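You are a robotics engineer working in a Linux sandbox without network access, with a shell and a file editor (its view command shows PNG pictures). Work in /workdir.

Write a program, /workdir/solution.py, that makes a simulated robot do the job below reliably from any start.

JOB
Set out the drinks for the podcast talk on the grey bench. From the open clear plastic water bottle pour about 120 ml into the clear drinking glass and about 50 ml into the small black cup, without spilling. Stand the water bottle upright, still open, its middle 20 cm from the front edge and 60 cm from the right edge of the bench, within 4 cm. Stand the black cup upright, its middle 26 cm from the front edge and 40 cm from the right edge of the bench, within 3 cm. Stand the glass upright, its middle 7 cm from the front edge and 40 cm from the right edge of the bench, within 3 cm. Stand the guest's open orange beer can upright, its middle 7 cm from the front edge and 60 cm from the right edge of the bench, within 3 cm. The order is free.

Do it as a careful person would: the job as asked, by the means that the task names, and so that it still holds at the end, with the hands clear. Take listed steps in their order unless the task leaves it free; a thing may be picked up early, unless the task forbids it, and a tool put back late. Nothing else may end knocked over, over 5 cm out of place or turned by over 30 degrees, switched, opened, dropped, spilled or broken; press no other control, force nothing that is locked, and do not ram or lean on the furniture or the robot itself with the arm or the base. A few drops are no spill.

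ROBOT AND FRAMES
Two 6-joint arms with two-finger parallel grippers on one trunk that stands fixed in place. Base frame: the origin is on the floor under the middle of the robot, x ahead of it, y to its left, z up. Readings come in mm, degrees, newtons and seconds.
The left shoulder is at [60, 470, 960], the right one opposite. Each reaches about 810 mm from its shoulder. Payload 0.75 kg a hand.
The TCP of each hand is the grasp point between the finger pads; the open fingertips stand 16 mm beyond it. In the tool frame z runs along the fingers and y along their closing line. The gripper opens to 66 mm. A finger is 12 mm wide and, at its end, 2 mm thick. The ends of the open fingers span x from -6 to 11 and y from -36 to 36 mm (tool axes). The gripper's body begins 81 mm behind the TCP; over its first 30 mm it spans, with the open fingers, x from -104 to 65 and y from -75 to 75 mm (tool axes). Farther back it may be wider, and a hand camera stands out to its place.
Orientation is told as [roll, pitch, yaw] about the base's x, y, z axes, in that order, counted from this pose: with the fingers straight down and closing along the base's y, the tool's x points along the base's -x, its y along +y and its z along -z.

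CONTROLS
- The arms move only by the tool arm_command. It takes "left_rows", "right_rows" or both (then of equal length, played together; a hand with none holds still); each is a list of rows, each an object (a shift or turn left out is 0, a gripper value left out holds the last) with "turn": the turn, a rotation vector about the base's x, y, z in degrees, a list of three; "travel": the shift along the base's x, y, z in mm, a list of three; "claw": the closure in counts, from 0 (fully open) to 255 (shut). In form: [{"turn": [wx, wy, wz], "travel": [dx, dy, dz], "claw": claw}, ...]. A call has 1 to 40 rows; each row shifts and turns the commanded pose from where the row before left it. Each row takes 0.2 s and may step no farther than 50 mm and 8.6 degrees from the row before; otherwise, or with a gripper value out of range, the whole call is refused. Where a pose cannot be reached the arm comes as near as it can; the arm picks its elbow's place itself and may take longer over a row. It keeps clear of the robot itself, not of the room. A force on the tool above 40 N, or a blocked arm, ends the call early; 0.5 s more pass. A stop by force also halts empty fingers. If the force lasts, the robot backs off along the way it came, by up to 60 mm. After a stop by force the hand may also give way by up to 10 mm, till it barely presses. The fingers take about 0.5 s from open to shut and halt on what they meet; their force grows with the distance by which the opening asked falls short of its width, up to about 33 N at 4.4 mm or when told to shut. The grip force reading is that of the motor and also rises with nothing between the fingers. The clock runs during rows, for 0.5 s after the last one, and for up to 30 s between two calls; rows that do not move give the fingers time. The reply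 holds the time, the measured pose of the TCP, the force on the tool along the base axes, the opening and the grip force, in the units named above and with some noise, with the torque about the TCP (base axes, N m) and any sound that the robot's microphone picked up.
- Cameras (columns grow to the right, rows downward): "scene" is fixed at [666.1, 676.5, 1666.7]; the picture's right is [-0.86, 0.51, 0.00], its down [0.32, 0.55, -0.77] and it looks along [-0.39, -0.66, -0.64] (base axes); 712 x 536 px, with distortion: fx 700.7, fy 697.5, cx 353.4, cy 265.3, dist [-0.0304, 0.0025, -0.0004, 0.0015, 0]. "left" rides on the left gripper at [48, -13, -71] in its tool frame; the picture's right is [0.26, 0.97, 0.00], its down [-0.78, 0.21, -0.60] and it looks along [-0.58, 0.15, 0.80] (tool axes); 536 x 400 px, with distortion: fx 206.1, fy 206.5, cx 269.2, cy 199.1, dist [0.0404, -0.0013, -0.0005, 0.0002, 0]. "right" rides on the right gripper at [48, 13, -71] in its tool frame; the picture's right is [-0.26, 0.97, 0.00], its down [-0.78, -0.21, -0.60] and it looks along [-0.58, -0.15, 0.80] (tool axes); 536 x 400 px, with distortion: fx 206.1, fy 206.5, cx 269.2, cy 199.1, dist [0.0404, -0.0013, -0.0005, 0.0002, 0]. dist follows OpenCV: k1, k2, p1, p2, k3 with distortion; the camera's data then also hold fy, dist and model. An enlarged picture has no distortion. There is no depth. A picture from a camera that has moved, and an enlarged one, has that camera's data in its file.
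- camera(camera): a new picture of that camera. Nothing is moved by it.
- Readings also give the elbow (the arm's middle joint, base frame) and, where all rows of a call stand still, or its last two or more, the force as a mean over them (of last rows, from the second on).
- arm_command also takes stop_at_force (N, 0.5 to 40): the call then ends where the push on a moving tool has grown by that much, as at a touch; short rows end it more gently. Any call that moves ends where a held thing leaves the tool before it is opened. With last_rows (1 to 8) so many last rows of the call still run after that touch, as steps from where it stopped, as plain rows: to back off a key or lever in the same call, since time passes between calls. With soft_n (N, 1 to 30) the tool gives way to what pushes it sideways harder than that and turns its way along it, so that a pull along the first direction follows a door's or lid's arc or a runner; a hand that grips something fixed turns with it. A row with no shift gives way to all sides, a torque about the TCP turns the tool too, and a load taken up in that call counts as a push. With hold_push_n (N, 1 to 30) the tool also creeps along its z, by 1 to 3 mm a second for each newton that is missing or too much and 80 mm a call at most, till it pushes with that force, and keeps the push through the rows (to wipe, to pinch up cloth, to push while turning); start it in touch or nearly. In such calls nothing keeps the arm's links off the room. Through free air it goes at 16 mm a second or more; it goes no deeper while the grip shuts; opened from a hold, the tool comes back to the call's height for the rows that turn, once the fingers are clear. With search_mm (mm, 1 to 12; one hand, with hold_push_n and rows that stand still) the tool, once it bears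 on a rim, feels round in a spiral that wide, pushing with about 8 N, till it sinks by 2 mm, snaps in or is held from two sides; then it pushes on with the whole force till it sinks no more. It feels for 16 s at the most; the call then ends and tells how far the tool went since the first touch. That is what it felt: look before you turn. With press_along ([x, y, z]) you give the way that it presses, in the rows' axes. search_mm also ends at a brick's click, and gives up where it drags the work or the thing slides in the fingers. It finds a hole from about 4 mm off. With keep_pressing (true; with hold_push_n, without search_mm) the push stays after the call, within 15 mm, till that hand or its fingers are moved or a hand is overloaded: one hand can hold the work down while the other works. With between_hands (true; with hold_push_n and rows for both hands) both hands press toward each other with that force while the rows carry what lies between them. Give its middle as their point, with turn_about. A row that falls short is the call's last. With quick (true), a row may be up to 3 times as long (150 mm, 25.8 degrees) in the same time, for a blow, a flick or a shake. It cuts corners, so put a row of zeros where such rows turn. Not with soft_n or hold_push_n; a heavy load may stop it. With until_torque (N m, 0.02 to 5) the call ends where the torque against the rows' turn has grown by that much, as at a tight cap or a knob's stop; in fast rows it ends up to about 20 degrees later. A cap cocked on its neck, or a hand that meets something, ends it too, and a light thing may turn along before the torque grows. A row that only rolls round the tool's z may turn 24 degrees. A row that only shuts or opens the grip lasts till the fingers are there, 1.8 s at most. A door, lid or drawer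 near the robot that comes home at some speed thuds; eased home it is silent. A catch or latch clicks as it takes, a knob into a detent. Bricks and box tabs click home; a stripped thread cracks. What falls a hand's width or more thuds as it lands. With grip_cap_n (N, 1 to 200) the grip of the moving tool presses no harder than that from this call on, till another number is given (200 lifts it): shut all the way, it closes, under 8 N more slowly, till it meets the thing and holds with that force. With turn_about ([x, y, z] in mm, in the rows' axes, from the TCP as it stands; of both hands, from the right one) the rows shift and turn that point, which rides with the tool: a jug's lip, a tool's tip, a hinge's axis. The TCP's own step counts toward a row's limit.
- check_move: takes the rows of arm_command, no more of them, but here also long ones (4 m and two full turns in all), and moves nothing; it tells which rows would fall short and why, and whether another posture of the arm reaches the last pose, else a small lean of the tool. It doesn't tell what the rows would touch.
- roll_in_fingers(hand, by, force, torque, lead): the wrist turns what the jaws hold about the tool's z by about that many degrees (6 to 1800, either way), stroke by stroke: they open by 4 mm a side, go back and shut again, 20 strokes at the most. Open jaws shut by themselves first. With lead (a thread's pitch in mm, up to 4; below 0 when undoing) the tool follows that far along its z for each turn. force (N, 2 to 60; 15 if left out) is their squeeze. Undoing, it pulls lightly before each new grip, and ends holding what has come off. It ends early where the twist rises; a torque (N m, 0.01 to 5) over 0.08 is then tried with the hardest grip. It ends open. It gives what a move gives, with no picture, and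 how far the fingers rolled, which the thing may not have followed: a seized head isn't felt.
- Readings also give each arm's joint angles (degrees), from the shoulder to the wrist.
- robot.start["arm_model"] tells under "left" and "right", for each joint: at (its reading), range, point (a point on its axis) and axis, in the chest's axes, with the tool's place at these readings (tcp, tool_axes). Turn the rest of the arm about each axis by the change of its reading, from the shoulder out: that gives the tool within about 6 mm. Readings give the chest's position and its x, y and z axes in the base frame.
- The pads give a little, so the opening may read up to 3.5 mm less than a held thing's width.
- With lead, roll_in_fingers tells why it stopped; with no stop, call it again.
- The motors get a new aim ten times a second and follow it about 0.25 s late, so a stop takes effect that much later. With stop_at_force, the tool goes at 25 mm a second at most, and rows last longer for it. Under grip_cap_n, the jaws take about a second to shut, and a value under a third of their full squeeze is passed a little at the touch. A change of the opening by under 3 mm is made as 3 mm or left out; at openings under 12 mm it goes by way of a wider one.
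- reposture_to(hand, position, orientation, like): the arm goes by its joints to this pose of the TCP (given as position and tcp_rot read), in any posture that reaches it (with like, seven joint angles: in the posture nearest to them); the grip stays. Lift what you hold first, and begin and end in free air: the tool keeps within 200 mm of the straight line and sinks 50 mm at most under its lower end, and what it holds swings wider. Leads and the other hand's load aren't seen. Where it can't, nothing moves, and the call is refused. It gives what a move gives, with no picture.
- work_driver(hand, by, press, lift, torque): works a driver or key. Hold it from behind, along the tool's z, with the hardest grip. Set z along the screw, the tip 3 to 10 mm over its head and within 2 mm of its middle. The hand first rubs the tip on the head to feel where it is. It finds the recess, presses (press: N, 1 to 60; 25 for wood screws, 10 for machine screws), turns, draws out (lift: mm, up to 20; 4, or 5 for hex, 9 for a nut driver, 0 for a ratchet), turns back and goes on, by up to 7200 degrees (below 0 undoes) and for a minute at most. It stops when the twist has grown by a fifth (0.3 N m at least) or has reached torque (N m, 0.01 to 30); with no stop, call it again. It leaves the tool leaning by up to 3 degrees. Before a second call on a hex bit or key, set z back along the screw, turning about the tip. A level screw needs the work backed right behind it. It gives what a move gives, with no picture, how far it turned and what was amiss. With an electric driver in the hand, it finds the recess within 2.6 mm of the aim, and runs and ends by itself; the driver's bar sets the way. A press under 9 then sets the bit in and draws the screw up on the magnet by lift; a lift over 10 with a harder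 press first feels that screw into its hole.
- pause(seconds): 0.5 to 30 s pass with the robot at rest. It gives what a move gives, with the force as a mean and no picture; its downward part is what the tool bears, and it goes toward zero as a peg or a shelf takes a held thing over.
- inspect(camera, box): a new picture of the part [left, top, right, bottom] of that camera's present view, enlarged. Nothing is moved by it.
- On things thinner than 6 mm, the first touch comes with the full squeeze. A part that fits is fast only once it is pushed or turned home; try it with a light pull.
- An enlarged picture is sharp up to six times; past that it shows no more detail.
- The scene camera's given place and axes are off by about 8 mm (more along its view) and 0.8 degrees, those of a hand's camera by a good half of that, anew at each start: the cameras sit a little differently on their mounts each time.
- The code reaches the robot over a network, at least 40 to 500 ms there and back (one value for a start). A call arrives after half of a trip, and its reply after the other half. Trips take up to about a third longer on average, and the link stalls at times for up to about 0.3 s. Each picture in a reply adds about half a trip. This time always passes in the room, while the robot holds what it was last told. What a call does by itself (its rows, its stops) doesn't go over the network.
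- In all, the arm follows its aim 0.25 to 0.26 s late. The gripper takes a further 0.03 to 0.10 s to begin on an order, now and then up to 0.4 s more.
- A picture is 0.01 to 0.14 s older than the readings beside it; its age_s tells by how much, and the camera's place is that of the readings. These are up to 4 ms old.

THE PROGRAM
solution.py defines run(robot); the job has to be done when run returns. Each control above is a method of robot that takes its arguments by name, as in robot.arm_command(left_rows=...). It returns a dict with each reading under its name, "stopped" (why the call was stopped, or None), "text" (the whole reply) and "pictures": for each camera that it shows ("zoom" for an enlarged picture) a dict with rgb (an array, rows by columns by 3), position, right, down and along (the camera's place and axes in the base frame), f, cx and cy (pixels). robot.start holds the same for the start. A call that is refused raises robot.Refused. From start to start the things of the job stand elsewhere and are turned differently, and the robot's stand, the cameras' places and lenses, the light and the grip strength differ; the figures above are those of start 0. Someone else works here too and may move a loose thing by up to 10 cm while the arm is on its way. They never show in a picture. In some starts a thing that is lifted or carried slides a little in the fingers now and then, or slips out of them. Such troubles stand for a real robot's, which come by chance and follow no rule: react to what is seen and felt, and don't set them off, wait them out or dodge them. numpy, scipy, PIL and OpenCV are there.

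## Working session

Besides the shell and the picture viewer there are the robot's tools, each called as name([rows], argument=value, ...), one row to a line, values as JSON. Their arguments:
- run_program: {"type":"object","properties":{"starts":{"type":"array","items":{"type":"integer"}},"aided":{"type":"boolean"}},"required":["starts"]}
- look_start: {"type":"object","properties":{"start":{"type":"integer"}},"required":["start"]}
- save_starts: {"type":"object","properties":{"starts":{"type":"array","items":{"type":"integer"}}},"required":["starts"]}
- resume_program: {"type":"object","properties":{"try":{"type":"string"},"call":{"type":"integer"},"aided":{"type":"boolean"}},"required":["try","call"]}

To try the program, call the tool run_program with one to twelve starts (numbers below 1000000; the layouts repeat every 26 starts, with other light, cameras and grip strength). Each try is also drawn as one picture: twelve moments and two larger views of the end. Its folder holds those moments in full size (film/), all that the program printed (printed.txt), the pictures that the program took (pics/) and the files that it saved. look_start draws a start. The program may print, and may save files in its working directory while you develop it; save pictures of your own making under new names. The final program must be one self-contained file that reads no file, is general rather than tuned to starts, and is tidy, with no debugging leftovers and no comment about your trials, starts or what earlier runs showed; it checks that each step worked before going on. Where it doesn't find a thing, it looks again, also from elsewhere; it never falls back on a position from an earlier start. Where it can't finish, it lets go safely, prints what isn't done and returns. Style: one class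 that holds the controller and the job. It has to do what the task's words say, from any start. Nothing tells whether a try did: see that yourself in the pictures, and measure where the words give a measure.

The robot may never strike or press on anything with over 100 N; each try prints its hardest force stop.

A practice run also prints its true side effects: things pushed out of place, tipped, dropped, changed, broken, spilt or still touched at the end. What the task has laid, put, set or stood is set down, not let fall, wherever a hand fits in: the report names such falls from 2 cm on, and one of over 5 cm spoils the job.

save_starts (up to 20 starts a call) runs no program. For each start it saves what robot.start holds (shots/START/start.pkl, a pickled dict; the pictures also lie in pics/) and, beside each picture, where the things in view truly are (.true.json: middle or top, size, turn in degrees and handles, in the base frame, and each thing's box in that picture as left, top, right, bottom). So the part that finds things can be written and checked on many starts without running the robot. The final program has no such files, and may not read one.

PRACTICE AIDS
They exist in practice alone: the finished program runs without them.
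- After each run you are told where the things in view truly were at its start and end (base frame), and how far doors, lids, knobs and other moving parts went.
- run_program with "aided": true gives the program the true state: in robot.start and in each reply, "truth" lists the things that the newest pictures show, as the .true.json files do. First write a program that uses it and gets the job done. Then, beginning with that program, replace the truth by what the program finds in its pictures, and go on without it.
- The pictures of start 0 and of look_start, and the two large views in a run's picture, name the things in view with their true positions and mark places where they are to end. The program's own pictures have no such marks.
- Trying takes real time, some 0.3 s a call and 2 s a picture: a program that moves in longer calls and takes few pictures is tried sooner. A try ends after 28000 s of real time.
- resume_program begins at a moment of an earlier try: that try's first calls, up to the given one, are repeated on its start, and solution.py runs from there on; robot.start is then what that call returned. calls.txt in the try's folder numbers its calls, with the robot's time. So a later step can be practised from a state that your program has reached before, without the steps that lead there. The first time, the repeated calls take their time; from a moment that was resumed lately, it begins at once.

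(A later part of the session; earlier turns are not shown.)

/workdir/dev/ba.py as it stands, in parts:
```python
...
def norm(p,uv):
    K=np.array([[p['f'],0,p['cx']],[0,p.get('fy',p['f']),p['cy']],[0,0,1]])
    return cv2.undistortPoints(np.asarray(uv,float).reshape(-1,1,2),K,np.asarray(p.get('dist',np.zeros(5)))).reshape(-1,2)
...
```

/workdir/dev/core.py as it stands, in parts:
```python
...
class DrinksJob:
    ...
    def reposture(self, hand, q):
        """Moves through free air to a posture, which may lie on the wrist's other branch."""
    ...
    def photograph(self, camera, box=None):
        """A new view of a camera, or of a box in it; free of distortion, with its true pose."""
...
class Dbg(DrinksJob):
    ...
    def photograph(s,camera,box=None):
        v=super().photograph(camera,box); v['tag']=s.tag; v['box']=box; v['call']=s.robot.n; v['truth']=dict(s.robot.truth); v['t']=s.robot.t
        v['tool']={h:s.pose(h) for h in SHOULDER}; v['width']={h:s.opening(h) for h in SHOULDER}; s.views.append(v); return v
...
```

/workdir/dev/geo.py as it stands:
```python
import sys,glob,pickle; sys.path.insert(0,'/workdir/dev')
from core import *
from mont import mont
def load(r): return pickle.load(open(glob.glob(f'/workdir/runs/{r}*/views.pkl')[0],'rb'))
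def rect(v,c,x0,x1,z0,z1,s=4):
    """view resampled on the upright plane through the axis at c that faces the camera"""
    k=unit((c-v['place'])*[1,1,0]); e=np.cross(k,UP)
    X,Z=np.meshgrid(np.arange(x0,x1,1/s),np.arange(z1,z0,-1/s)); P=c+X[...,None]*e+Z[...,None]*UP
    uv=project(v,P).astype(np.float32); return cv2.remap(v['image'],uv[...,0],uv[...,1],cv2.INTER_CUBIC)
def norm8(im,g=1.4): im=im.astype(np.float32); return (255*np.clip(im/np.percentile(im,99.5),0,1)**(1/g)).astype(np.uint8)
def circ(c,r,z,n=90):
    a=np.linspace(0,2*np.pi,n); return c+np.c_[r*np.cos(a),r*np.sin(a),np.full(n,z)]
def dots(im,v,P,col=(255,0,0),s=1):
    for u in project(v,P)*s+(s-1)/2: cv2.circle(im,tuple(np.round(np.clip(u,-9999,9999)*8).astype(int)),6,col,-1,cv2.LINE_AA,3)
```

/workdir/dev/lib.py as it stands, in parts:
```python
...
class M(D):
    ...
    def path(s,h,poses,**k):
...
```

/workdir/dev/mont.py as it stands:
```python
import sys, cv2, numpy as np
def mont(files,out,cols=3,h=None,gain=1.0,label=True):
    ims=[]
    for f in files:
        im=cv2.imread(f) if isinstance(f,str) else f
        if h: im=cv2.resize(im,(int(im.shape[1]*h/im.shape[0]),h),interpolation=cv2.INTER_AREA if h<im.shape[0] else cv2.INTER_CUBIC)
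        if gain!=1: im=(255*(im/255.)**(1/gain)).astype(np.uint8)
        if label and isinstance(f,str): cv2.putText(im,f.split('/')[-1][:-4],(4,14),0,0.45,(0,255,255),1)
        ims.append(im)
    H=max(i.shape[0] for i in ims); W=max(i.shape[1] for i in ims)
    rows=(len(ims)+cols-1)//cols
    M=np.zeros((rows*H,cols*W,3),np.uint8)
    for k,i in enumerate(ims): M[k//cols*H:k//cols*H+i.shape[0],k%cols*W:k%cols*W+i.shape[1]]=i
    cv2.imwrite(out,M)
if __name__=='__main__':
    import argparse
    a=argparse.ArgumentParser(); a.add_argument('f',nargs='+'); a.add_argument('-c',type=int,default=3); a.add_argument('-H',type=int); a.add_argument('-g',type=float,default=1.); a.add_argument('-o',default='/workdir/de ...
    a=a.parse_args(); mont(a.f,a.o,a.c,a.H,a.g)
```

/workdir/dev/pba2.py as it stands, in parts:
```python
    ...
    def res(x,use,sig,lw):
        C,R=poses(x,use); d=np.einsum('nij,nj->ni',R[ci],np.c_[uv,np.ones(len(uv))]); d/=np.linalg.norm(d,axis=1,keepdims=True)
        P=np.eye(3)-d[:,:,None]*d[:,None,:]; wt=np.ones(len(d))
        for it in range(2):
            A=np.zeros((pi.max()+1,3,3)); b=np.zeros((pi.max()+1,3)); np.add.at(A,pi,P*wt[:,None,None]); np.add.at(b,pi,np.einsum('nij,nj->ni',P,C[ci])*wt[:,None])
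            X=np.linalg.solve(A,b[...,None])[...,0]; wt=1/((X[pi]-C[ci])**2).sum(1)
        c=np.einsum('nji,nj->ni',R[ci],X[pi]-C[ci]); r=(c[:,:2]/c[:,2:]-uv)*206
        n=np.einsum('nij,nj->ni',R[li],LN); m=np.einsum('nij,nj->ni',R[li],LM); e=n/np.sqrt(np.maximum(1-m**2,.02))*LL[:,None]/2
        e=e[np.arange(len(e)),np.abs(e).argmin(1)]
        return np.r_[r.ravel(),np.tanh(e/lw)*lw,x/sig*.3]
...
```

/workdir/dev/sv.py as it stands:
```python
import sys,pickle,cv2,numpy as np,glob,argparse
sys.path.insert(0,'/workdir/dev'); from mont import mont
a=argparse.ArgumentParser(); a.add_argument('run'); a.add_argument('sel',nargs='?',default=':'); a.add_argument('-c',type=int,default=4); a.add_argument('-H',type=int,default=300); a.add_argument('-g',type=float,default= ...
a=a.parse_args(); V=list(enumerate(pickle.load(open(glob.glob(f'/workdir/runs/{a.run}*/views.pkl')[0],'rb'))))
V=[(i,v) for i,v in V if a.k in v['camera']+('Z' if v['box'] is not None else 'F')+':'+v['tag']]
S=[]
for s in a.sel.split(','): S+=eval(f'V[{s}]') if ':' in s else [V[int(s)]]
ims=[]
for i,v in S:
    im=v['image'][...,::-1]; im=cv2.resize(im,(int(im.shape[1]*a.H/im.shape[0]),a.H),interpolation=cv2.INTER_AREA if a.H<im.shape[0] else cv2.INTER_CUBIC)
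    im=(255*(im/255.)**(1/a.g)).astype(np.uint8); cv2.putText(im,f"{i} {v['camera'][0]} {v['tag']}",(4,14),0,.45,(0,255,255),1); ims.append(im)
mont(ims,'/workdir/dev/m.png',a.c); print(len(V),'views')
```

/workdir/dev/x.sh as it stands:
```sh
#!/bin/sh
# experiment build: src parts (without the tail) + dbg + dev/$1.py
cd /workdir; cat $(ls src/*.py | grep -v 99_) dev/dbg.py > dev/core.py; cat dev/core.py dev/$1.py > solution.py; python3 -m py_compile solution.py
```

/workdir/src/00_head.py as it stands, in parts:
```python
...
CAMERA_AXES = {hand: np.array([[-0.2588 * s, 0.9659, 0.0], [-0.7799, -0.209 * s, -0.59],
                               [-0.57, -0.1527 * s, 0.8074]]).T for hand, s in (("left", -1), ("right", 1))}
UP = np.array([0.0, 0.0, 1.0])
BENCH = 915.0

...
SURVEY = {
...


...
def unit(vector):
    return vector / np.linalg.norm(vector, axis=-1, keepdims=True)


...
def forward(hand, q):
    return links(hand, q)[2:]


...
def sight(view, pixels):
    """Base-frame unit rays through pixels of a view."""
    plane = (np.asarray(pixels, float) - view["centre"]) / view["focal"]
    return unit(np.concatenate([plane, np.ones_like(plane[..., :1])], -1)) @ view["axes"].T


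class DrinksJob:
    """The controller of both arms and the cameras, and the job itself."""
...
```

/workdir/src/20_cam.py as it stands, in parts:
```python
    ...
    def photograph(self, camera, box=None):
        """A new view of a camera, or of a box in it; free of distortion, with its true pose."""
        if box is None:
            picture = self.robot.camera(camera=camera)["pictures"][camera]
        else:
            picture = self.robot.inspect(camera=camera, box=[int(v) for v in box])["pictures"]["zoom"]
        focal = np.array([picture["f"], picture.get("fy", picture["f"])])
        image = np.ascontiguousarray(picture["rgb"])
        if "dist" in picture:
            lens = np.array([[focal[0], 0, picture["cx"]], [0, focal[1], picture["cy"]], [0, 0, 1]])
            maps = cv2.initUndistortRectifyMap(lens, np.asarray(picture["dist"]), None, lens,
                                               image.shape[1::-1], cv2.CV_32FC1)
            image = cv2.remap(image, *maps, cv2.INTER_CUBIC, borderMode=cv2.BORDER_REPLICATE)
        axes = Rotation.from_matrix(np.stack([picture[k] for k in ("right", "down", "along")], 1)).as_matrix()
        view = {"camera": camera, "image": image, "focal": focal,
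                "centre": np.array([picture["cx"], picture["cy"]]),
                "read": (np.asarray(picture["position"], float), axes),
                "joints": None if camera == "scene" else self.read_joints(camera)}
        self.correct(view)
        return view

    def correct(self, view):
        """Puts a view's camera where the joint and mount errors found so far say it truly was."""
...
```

```bash
cd /workdir; python3 - <<'E'
s=open('src/00_head.py').read()
s=s.replace('''UP = np.array([0.0, 0.0, 1.0])
BENCH = 915.0
''','''UP = np.array([0.0, 0.0, 1.0])
BENCH = 915.0

# Postures from which the hand cameras look the bench over; they turn every wrist joint both ways.
SURVEY = {
    "right": [(6, -38, 112, -20, 95, 68), (-8, -26, 100, -11, 90, 106), (5, -45, 128, 36, 62, -49),
              (18, -20, 91, 8, 72, -106), (21, 15, 42, 17, 105, -66), (16, -26, 108, 40, 41, 56),
              (40, -40, 122, -45, 42, 110), (53, 1, 67, -5, 89, 58), (45, 5, 62, -25, 75, -45)],
    "left": [(-15, -21, 95, -31, 91, -15), (-32, -38, 118, -18, 55, 22), (-36, -13, 85, -1, 69, 94),
             (-42, 15, 45, -10, 100, 40), (-25, -19, 103, -45, 38, -49), (-50, -30, 115, 45, 42, -110),
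             (-57, 10, 55, -1, 85, -38), (-50, 5, 62, 25, 75, 45)]}
REST = np.array([0.0, -35.0, 100.0, 0.0, 70.0, 0.0])
''')
open('src/00_head.py','w').write(s)
E
cat > dev/e12.py <<'E'
def body(d):
    for h in ('right','left'):
        for i,q in enumerate(SURVEY[h]):
            d.reposture(h,np.array(q,float)); d.tag=f'survey {i}'; d.photograph(h)
        d.reposture(h,REST)
    d.tag='survey'; d.photograph('scene')
E
dev/x.sh e12; python3 - <<'E'
import sys; sys.path.insert(0,'/workdir/dev')
from core import *
box=np.array(list(itertools.product([-104,65],[-75,75],[-111,-81]))+[[0,36,16],[0,-36,16]])
for h,L in SURVEY.items():
    last=np.array([0,-19,91,0,109,0.])
    for q in L+[REST]:
        q=np.array(q,float); P=np.vstack([(lambda p,R:p+box@R.T)(*forward(h,last+(q-last)*f)) for f in np.linspace(0,1,20)]); last=q
        p,R=forward(h,q); far=P[(P[:,0]>400)&(P[:,1]>-330)]
        print(h,'tcp',p.round(0),'along',(R@CAMERA_AXES[h][:,2]).round(2)*100,'min y,z',P[:,1].min().round(),P[:,2].min().round(),'min z over bottle zone',far[:,2].min().round() if len(far) else None)
E
```

```text
right tcp [ 252. -518. 1131.] along [ 24. -81. -54.] min y,z -612.0 1114.0 min z over bottle zone None
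right tcp [ 317. -545. 1150.] along [-19. -63. -75.] min y,z -648.0 1114.0 min z over bottle zone None
right tcp [ 288. -346. 1121.] along [ 78.  62. -10.] min y,z -648.0 1094.0 min z over bottle zone None
right tcp [ 391. -335. 1202.] along [ 21.  80. -57.] min y,z -490.0 1110.0 min z over bottle zone 1196.0
right tcp [ 454. -258. 1215.] along [ 23.  83. -51.] min y,z -457.0 1168.0 min z over bottle zone 1190.0
right tcp [ 404. -284. 1219.] along [ 84.   5. -54.] min y,z -444.0 1167.0 min z over bottle zone 1180.0
right tcp [ 358. -343. 1197.] along [ 89. -43. -16.] min y,z -487.0 1136.0 min z over bottle zone 1180.0
right tcp [ 327. -144. 1188.] along [ 78.  -2. -63.] min y,z -487.0 1136.0 min z over bottle zone 1313.0
right tcp [ 455. -190. 1230.] along [ 66.  65. -38.] min y,z -287.0 1163.0 min z over bottle zone 1187.0
right tcp [ 350. -470. 1226.] along [ 97. -15. -17.] min y,z -545.0 1194.0 min z over bottle zone 1194.0
left tcp [ 304.  298. 1179.] along [ 64. -35. -68.] min y,z 259.0 1133.0 min z over bottle zone 1218.0
left tcp [ 286.  269. 1152.] along [ 74. -66. -12.] min y,z 217.0 1136.0 min z over bottle zone 1218.0
left tcp [ 383.  231. 1203.] along [ 13. -83. -55.] min y,z 144.0 1140.0 min z over bottle zone 1208.0
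left tcp [ 380.  136. 1199.] along [ 29. -80. -53.] min y,z 60.0 1168.0 min z over bottle zone 1188.0
left tcp [ 406.  213. 1224.] along [ 84. -21. -50.] min y,z 59.0 1170.0 min z over bottle zone 1170.0
left tcp [ 362.  258. 1195.] along [ 94.  28. -18.] min y,z 187.0 1134.0 min z over bottle zone 1167.0
left tcp [ 320.   63. 1199.] along [ 77. -35. -53.] min y,z 8.0 1138.0 min z over bottle zone 1285.0
left tcp [ 429.  157. 1230.] along [ 60. -70. -38.] min y,z 5.0 1174.0 min z over bottle zone 1191.0
left tcp [ 350.  470. 1226.] along [ 97.  15. -17.] min y,z 68.0 1194.0 min z over bottle zone 1194.0
```

```bash
cd /workdir; sed -i 's/(6, -38, 112, -20, 95, 68), (-8, -26, 100, -11, 90, 106)/(22, -38, 112, -22, 95, 80), (12, -26, 100, -14, 90, 112)/' src/00_head.py; dev/x.sh e12
```

```text
(no output)
```

run_program(starts=[104,111,119,117], aided=true)

```text
start 104: the program ran to its end; ended at 43 s after 37 calls; force stops 0; side effects: none; picture: runs/019_start104/film.png
truly, at the start (base frame, mm): water bottle middle [572.0, 53.0, 1021.0], turned 87.0 degrees; glass middle [508.0, -100.0, 961.0], turned 32.0 degrees; mixing cup middle [386.0, -22.0, 940.0], turned -100.0 degrees; open beer can middle [335.0, 279.0, 972.0], turned -174.0 degrees; face towel middle [521.0, -426.0, 918.0], its own corners [[366.0, -267.0, 918.0], [363.0, -570.0, 921.0], [667.0, -578.0, 918.0], [669.0, -276.0, 918.0]], 100% lying open; green spray bottle trigger middle [678.0, 524.0, 1105.0], turned to -0.0 degrees (shut 0.0, open 20.0); green spray bottle middle [647.0, 513.0, 1032.0], turned -160.0 degrees; hair dryer middle [667.0, 318.0, 942.0], turned -90.0 degrees
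truly, at the end (base frame, mm): water bottle middle [572.0, 53.0, 1021.0], turned 87.0 degrees; glass middle [508.0, -100.0, 961.0], turned 32.0 degrees; mixing cup middle [386.0, -22.0, 940.0], turned -100.0 degrees; open beer can middle [335.0, 279.0, 972.0], turned -174.0 degrees; face towel middle [521.0, -426.0, 918.0], its own corners [[366.0, -267.0, 918.0], [363.0, -570.0, 921.0], [667.0, -578.0, 918.0], [669.0, -276.0, 918.0]], 100% lying open; hair dryer middle [667.0, 318.0, 942.0], turned -90.0 degrees; towel warmer door middle [742.0, -395.0, 1062.0], turned to -0.0 degrees (shut 0.0, open 88.0); hair dryer switch middle [662.0, 278.0, 968.0], slid to 0.0 (shut 0.0, open 12.0)
truly, parts that move: green spray bottle trigger turns from 0 (shut) to 20 (open) degrees: -0 at the start, -0 to -0 on the way, -0 at the end; towel warmer door turns from 0 (shut) to 88 (open) degrees: -0 at the start, -0 to -0 on the way, -0 at the end; UV steriliser power key slides from 0 (shut) to 2 (open) mm: -0 at the start, -0 to -0 on the way, -0 at the end; UV steriliser door turns from 0 (shut) to 88 (open) degrees: -0 at the start, -0 to -0 on the way, -0 at the end; hair dryer switch slides from 0 (shut) to 12 (open) mm: 0 at the start, 0 to 0 on the way, 0 at the end

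start 111: the program ran to its end; ended at 48 s after 37 calls; force stops 0; side effects: none; picture: runs/019_start111/film.png
truly, at the start (base frame, mm): water bottle middle [640.0, -89.0, 1021.0], turned 173.0 degrees; glass middle [600.0, -244.0, 961.0], turned -31.0 degrees; mixing cup middle [449.0, -251.0, 940.0], turned 10.0 degrees; work bench top [710.0, 250.0, 915.0], turned -90.0 degrees; open beer can middle [401.0, 237.0, 972.0], turned -66.0 degrees; green spray bottle middle [698.0, 463.0, 1032.0], turned -160.0 degrees; green spray bottle trigger middle [728.0, 474.0, 1105.0], turned to -0.0 degrees (shut 0.0, open 20.0)
truly, at the end (base frame, mm): water bottle middle [640.0, -89.0, 1021.0], turned 173.0 degrees; glass middle [600.0, -244.0, 961.0], turned -31.0 degrees; mixing cup middle [449.0, -251.0, 940.0], turned 10.0 degrees; work bench top [710.0, 250.0, 915.0], turned -90.0 degrees; open beer can middle [401.0, 237.0, 972.0], turned -66.0 degrees; face towel middle [571.0, -476.0, 918.0], its own corners [[416.0, -317.0, 918.0], [413.0, -620.0, 921.0], [717.0, -628.0, 918.0], [719.0, -326.0, 918.0]], 100% lying open
truly, parts that move: green spray bottle trigger turns from 0 (shut) to 20 (open) degrees: -0 at the start, -0 to -0 on the way, -0 at the end; towel warmer door turns from 0 (shut) to 88 (open) degrees: -0 at the start, -0 to -0 on the way, -0 at the end; UV steriliser door turns from 0 (shut) to 88 (open) degrees: -0 at the start, -0 to -0 on the way, -0 at the end; UV steriliser power key slides from 0 (shut) to 2 (open) mm: -0 at the start, -0 to -0 on the way, -0 at the end; hair dryer switch slides from 0 (shut) to 12 (open) mm: 0 at the start, 0 to 0 on the way, 0 at the end

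start 119: the program ran to its end; ended at 50 s after 37 calls; force stops 0; side effects: none; picture: runs/019_start119/film.png
truly, at the start (base frame, mm): water bottle middle [556.0, -214.0, 1021.0], turned 42.0 degrees; glass middle [568.0, -346.0, 961.0], turned 156.0 degrees; mixing cup middle [386.0, -278.0, 940.0], turned -175.0 degrees; open beer can middle [472.0, 94.0, 972.0], turned 133.0 degrees; foam windscreen middle [650.0, 645.0, 1126.0], turned -90.0 degrees; green spray bottle trigger middle [678.0, 374.0, 1105.0], turned to -0.0 degrees (shut 0.0, open 20.0); green spray bottle middle [648.0, 363.0, 1032.0], turned -160.0 degrees; desk microphone middle [650.0, 645.0, 1022.0], turned -90.0 degrees; face towel middle [520.0, -576.0, 918.0], its own corners [[366.0, -417.0, 918.0], [363.0, -720.0, 921.0], [667.0, -728.0, 918.0], [669.0, -426.0, 918.0]], 100% lying open; cutting comb middle [665.0, 500.0, 917.0], turned 0.0 degrees
truly, at the end (base frame, mm): water bottle middle [556.0, -214.0, 1021.0], turned 42.0 degrees; glass middle [568.0, -346.0, 961.0], turned 156.0 degrees; mixing cup middle [386.0, -278.0, 940.0], turned -175.0 degrees; open beer can middle [472.0, 94.0, 972.0], turned 133.0 degrees; face towel middle [520.0, -576.0, 918.0], its own corners [[366.0, -417.0, 918.0], [363.0, -720.0, 921.0], [667.0, -728.0, 918.0], [669.0, -426.0, 918.0]], 100% lying open; green spray bottle trigger middle [678.0, 374.0, 1105.0], turned to -0.0 degrees (shut 0.0, open 20.0); green spray bottle middle [648.0, 363.0, 1032.0], turned -160.0 degrees; desk microphone middle [650.0, 645.0, 1022.0], turned -90.0 degrees; towel warmer door middle [741.0, -545.0, 1062.0], turned to -0.0 degrees (shut 0.0, open 88.0); cutting comb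 middle [665.0, 500.0, 917.0], turned 0.0 degrees
truly, parts that move: green spray bottle trigger turns from 0 (shut) to 20 (open) degrees: -0 at the start, -0 to -0 on the way, -0 at the end; towel warmer door turns from 0 (shut) to 88 (open) degrees: -0 at the start, -0 to -0 on the way, -0 at the end; UV steriliser door turns from 0 (shut) to 88 (open) degrees: -0 at the start, -0 to -0 on the way, -0 at the end; UV steriliser power key slides from 0 (shut) to 2 (open) mm: -0 at the start, -0 to -0 on the way, -0 at the end; hair dryer switch slides from 0 (shut) to 12 (open) mm: 0 at the start, 0 to 0 on the way, 0 at the end

start 117: the program ran to its end; ended at 37 s after 37 calls; force stops 0; side effects: none; picture: runs/019_start117/film.png
truly, at the start (base frame, mm): water bottle middle [526.0, -60.0, 1021.0], turned 154.0 degrees; glass middle [388.0, -163.0, 961.0], turned 0.0 degrees; mixing cup middle [287.0, -74.0, 940.0], turned 2.0 degrees; open beer can middle [326.0, 245.0, 972.0], turned -90.0 degrees; face towel middle [471.0, -476.0, 918.0], its own corners [[316.0, -317.0, 918.0], [313.0, -620.0, 921.0], [617.0, -628.0, 918.0], [619.0, -326.0, 918.0]], 100% lying open; green spray bottle trigger middle [628.0, 474.0, 1105.0], turned to -0.0 degrees (shut 0.0, open 20.0); green spray bottle middle [597.0, 463.0, 1032.0], turned -160.0 degrees; towel warmer door middle [692.0, -445.0, 1062.0], turned to -0.0 degrees (shut 0.0, open 88.0); foam windscreen middle [600.0, 745.0, 1126.0], turned -90.0 degrees; hair dryer middle [617.0, 268.0, 942.0], turned -90.0 degrees; cutting comb middle [615.0, 600.0, 917.0], turned 0.0 degrees; desk microphone middle [600.0, 745.0, 1022.0], turned -90.0 degrees; neck brush middle [700.0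, 525.0, 980.0], turned -90.0 degrees; hair dryer switch middle [612.0, 228.0, 968.0], slid to 0.0 (shut 0.0, open 12.0)
truly, at the end (base frame, mm): water bottle middle [526.0, -60.0, 1021.0], turned 154.0 degrees; glass middle [388.0, -163.0, 961.0], turned 0.0 degrees; mixing cup middle [287.0, -74.0, 940.0], turned 2.0 degrees; open beer can middle [326.0, 245.0, 972.0], turned -90.0 degrees; green spray bottle trigger middle [628.0, 474.0, 1105.0], turned to -0.0 degrees (shut 0.0, open 20.0); face towel middle [471.0, -476.0, 918.0], its own corners [[316.0, -317.0, 918.0], [313.0, -620.0, 921.0], [617.0, -628.0, 918.0], [619.0, -326.0, 918.0]], 100% lying open; green spray bottle middle [597.0, 463.0, 1032.0], turned -160.0 degrees; towel warmer door middle [692.0, -445.0, 1062.0], turned to -0.0 degrees (shut 0.0, open 88.0); foam windscreen middle [600.0, 745.0, 1126.0], turned -90.0 degrees; hair dryer middle [617.0, 268.0, 942.0], turned -90.0 degrees; neck brush middle [700.0, 525.0, 980.0], turned -90.0 degrees; cutting comb middle [615.0, 600.0, 917.0], turned 0.0 degrees; desk microphone middle [600.0, 745.0, 1022.0], turned -90.0 degrees; hair dryer switch middle [612.0, 228.0, 968.0], slid to 0.0 (shut 0.0, open 12.0)
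truly, parts that move: green spray bottle trigger turns from 0 (shut) to 20 (open) degrees: -0 at the start, -0 to -0 on the way, -0 at the end; towel warmer door turns from 0 (shut) to 88 (open) degrees: -0 at the start, -0 to -0 on the way, -0 at the end; hair dryer switch slides from 0 (shut) to 12 (open) mm: 0 at the start, 0 to 0 on the way, 0 at the end; stock cabinet top drawer slides from 0 (shut) to 430 (open) mm: 0 at the start, 0 to 0 on the way, 0 at the end; towel warmer power key slides from 0 (shut) to 2 (open) mm: -0 at the start, -0 to -0 on the way, -0 at the end; UV steriliser power key slides from 0 (shut) to 2 (open) mm: -0 at the start, -0 to -0 on the way, -0 at the end; UV steriliser door turns from 0 (shut) to 88 (open) degrees: -0 at the start, -0 to -0 on the way, -0 at the end
```

```bash
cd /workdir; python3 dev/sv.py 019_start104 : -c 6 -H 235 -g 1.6
```

```text
18 views
```

View /workdir/dev/m.png

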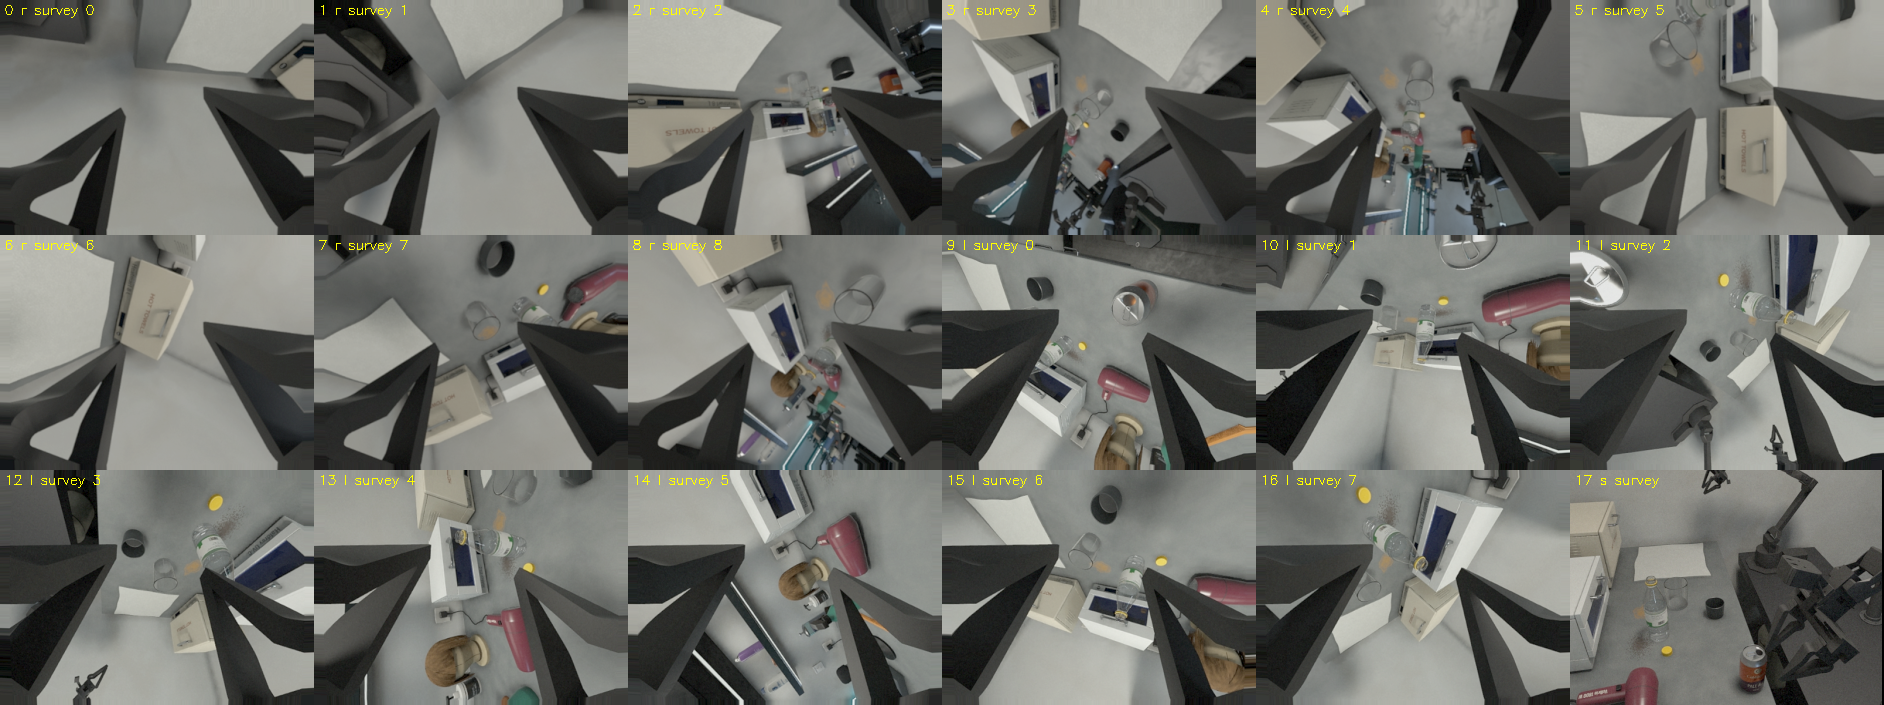

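```bash
cd /workdir; python3 - <<'E'
s=open('src/00_head.py').read()
s=s.replace('''UP = np.array([0.0, 0.0, 1.0])
BENCH''','''# Where the open fingers hide the right hand camera's view, as tangents of the view angles.
FINGER_SHADOWS = [[(-1.5, 0.05), (-0.30, -0.17), (-0.17, -0.08), (-0.32, 1.1), (-1.5, 1.1)],
                  [(1.5, -0.26), (0.27, -0.35), (0.27, -0.08), (0.82, 1.1), (1.5, 1.1)]]
UP = np.array([0.0, 0.0, 1.0])
BENCH''')
open('src/00_head.py','w').write(s)
s=open('src/20_cam.py').read()
s=s.replace('''        view = {"camera": camera, "image": image, "focal": focal,
                "centre": np.array([picture["cx"], picture["cy"]]),
''','''        view = {"camera": camera, "image": image, "focal": focal,
                "centre": np.array([picture["cx"], picture["cy"]]),
''')
s+='''    @staticmethod
    def unhidden(view):
        """Mask of the pixels that the camera's own open fingers and the picture's border leave free."""
        mask = np.zeros(view["image"].shape[:2], np.uint8)
        mask[6:-6, 6:-6] = 1
        if view["camera"] != "scene":
            mirror = [1 if view["camera"] == "right" else -1, 1]
            for shadow in FINGER_SHADOWS:
                outline = view["centre"] + np.multiply(shadow, mirror) * view["focal"]
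                cv2.fillPoly(mask, [outline.astype(np.int32)], 0)
        return mask

    @staticmethod
    def brightness(view):
        """A view's brightness, evened out between dim and bright light."""
        grey = view["image"].astype(np.float32).mean(2) + 2
        return np.clip(255 * (grey / np.percentile(grey, 98)) ** 0.6, 0, 255).astype(np.float32)

'''
open('src/20_cam.py','w').write(s)
E
cat > src/30_calib.py <<'E'
    # -------------------------------------------------------- self-calibration

    def landmarks(self, view):
        """Keypoint rays and descriptors, and the end rays of straight edges, in the camera's axes."""
        grey, mask = self.brightness(view).astype(np.uint8), self.unhidden(view)
        own = dict(view, axes=np.eye(3))
        points, descriptors = cv2.SIFT_create(900, contrastThreshold=0.018).detectAndCompute(grey, mask)
        descriptors = np.sqrt(descriptors / descriptors.sum(1, keepdims=True))
        ends = cv2.createLineSegmentDetector(cv2.LSD_REFINE_STD, 0.8, 0.7, 1.5).detect(grey)[0]
        ends = ends.reshape(-1, 2, 2) + 0.125
        length = np.linalg.norm(ends[:, 0] - ends[:, 1], axis=1)
        inner = np.clip(ends[:, :1] + np.array([[0.15], [0.5], [0.85]]) * (ends[:, 1:] - ends[:, :1]),
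                        0, np.array(grey.shape[::-1]) - 1).astype(int)
        ends = ends[(length > 22) & mask[inner[..., 1], inner[..., 0]].all(1)]
        return sight(own, [np.subtract(p.pt, 0.25) for p in points]), descriptors, sight(own, ends)

    @staticmethod
    def pair_up(views, marks, gate):
        """Keypoints that look alike in two views and whose rays meet within gate degrees."""
        pairs = []
        for i, j in itertools.combinations(range(len(views)), 2):
            base = views[j]["place"] - views[i]["place"]
            one, two = marks[i][0] @ views[i]["axes"].T, marks[j][0] @ views[j]["axes"].T
            off = np.cross(unit(base), one) @ two.T
            ahead = (one @ unit(base))[:, None] - two @ unit(base)
            parallax = one @ two.T
            slack = np.radians(gate)
            possible = (np.abs(off) < slack) & (ahead > -slack) & (parallax > 0.35)
            likeness = np.where(possible, marks[i][1] @ marks[j][1].T, 0)
            second, first = np.sort(np.c_[likeness, np.zeros(len(one))], 1)[:, -2:].T
            best = likeness.argmax(1)
            sure = ((first > 0.88) & (1 - first < 0.6 * (1 - np.maximum(second, 0.8)))
                    & (likeness.argmax(0)[best] == np.arange(len(one))))
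            pairs += [(i, j, *marks[i][0][k], *marks[j][0][best[k]]) for k in np.flatnonzero(sure)]
        pairs = np.array(pairs).reshape(-1, 8)
        return pairs[:, 0].astype(int), pairs[:, 1].astype(int), pairs[:, 2:5], pairs[:, 5:]

    def calibrate(self, views):
        """Finds the joints' zero errors and the cameras' mount errors from a set of views.

        The rays to one spot have to meet, and most straight edges of the room run along
        the base's axes. Returns how many keypoint pairs agree with the result.
        """
        marks = [self.landmarks(view) for view in views]
        owner = np.concatenate([np.full(len(mark[2]), k) for k, mark in enumerate(marks)])
        ends = np.concatenate([mark[2] for mark in marks])
        sheets, middles = np.cross(ends[:, 0], ends[:, 1]), unit(ends.sum(1))
        sharpness = np.array([view["focal"][0] for view in views]).clip(None, 400) / 206
        hand_spread = [0.8, 0.25, 0.35, 2.5, 2.5, 2.5, 4, 4, 4, 0.4, 0.4, 0.4]
        spread = np.array(hand_spread * 2 + [8, 8, 8, 0.8, 0.8, 0.8])

        def adopt(errors):
            for hand, part in (("left", errors[:12]), ("right", errors[12:24])):
                self.joint_error[hand], self.mount_error[hand] = part[:6], part[6:]
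            self.mount_error["scene"] = errors[24:]
            for view in views:
                self.correct(view)
            return np.array([view["place"] for view in views]), np.array([view["axes"] for view in views])

        def misfit(errors, first, second, one, two):
            places, axes = adopt(errors)
            one, two = np.einsum("nij,nj->ni", axes[first], one), np.einsum("nij,nj->ni", axes[second], two)
            base = unit(places[second] - places[first])
            lever = np.hypot(np.linalg.norm(np.cross(base, one), axis=1) / sharpness[second],
                             np.linalg.norm(np.cross(base, two), axis=1) / sharpness[first])
            apart = np.einsum("ni,ni->n", np.cross(base, one), two) / (lever + 0.05)
            across = np.sqrt(np.maximum(1 - np.einsum("nij,nj->ni", axes[owner], middles) ** 2, 0.02))
            skew = np.einsum("nij,nj->ni", axes[owner], sheets) / across * sharpness[owner, None] / 1.5
            return np.degrees(np.r_[apart, skew[np.arange(len(skew)), np.abs(skew).argmin(1)]])

        errors = np.zeros(len(spread))
        adopt(errors)
        for gate, scales in ((7.0, (3.0, 2.0, 1.2, 0.8, 0.5, 0.3)), (1.0, (0.3, 0.2, 0.15)), (0.5, (0.12,) * 4)):
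            pairs = self.pair_up(views, marks, gate)
            for scale in scales:
                residual = misfit(errors, *pairs)
                slope = np.array([misfit(errors + step, *pairs) - residual for step in np.diag(spread / 1000)]).T * 1000
                scale = np.r_[np.full(len(pairs[0]), scale), np.full(len(owner), min(scale, 0.07 + scale / 5))]
                shift = np.zeros(len(spread))
                for _ in range(8):
                    weight = 1.5 / scale ** 2 / (1 + ((residual + slope @ shift) / scale) ** 2 / 2) ** 2
                    shift = -np.linalg.solve((slope.T * weight) @ slope + np.eye(len(spread)),
                                             (slope.T * weight) @ residual + errors / spread)
                errors = errors + shift * spread
            adopt(errors)
        self.cov = np.linalg.inv((slope.T * weight) @ slope + np.eye(len(spread))) * np.outer(spread, spread)
        return int((np.abs(misfit(errors, *pairs)[:len(pairs[0])]) < 0.2).sum())

E
dev/x.sh e12; cat > dev/tc.py <<'E'
import sys,time; sys.path.insert(0,'/workdir/dev')
from geo import *
class R0: start={}
def calibrated(run,n=None):
    V=[v for v in load(run) if v['tag'].startswith('survey')][:n]; J=DrinksJob(R0()); t=time.time(); k=J.calibrate(V); J.k=k; J.dt=time.time()-t; return J,V
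if __name__=='__main__':
  np.set_printoptions(precision=2)
  for run in sys.argv[1:]:
    J,V=calibrated(run); sd=np.sqrt(np.diag(J.cov)); print(run,'pairs',J.k,'t',round(J.dt,1))
    for h,o in(('left',0),('right',12)): print('  ',h[0],J.joint_error[h],J.mount_error[h],'sd',sd[o:o+12])
    print('   s',J.mount_error['scene'],sd[24:])
E
python3 dev/tc.py 019_start104 019_start111 019_start117 019_start119
```

```text
019_start104 pairs 1035 t 3.1
   l [-1.77  0.46 -0.29  4.94  0.39  0.58] [-6.83 -2.59  2.83 -0.27 -0.3   0.03] sd [0.03 0.05 0.06 0.02 0.02 0.39 0.15 0.3  0.24 0.02 0.02 0.39]
   r [ 1.2   0.12  0.42 -4.23 -0.48  0.95] [ 4.4  -2.14  1.59 -0.13 -0.08  0.05] sd [0.04 0.07 0.07 0.02 0.03 0.39 0.22 0.45 0.34 0.03 0.02 0.39]
   s [-1.47  2.41 -2.78  0.53  0.12 -0.37] [1.67 2.41 1.79 0.06 0.08 0.06]
019_start111 pairs 1124 t 3.2
   l [-0.18  0.11 -0.33 -0.66 -0.21  3.25] [-0.45 -1.54  3.29 -0.34 -0.85  0.1 ] sd [0.03 0.06 0.06 0.02 0.02 0.39 0.12 0.35 0.27 0.01 0.01 0.39]
   r [ 0.57 -0.13  0.27 -2.45  2.05  2.22] [-4.78 -1.11 -5.18 -0.4   0.42  0.06] sd [0.04 0.06 0.06 0.02 0.02 0.39 0.24 0.35 0.29 0.02 0.03 0.39]
   s [-10.59   1.06  10.72   0.73  -0.05   0.31] [1.58 1.51 2.62 0.1  0.07 0.05]
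019_start117 pairs 885 t 2.7
   l [ 0.14  0.24 -0.56 -0.36  0.18 -2.99] [-2.39  1.63  3.17 -0.44  0.01 -0.1 ] sd [0.04 0.06 0.06 0.02 0.02 0.39 0.12 0.38 0.27 0.03 0.01 0.39]
   r [ 0.8   0.02 -0.25 -1.88 -0.48 -0.72] [-5.33  2.91  5.95  0.13 -0.03 -0.06] sd [0.04 0.06 0.07 0.02 0.03 0.4  0.28 0.39 0.36 0.03 0.03 0.39]
   s [ 1.56 -0.06  7.63  0.29 -0.49  0.18] [1.7  1.18 1.4  0.06 0.07 0.05]
019_start119 pairs 1088 t 3.1
   l [-1.18  0.32 -0.21  1.72 -0.48 -2.06] [-4.01  1.84  7.86  0.53 -0.22 -0.05] sd [0.03 0.06 0.06 0.02 0.02 0.39 0.14 0.32 0.25 0.01 0.02 0.39]
   r [ 0.59 -0.08  0.42 -2.99  1.73  0.39] [-1.37 -0.92  1.47 -0.22 -0.61  0.01] sd [0.04 0.06 0.06 0.02 0.03 0.39 0.18 0.36 0.28 0.02 0.02 0.39]
   s [-6.51 -2.87  1.48  0.16  0.32  0.11] [2.1  1.63 1.99 0.09 0.1  0.06]
```

```bash
cd /workdir; ls; ls src dev; wc -l src/*
```

```text
__pycache__
dev
pics
runs
shots
solution.py
src
start0
dev:
b.sh
ba.py
core.py
dbg.py
e1.py
e10.py
e11.py
e12.py
e2.py
e3.py
e4.py
e5.py
e6.py
e7.py
e8.py
e9.py
geo.py
lib.py
ls.py
m.png
m0.png
m1.png
m2.png
m3.png
m4.png
mont.py
pba.py
pba1.py
pba2.py
ring.py
sp.py
sv.py
t.py
tc.py
truth.py
up.py
vis.py
x.sh

src:
00_head.py
10_motion.py
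20_cam.py
30_calib.py
  128 src/00_head.py
  105 src/10_motion.py
   69 src/20_cam.py
   88 src/30_calib.py
  390 total
```

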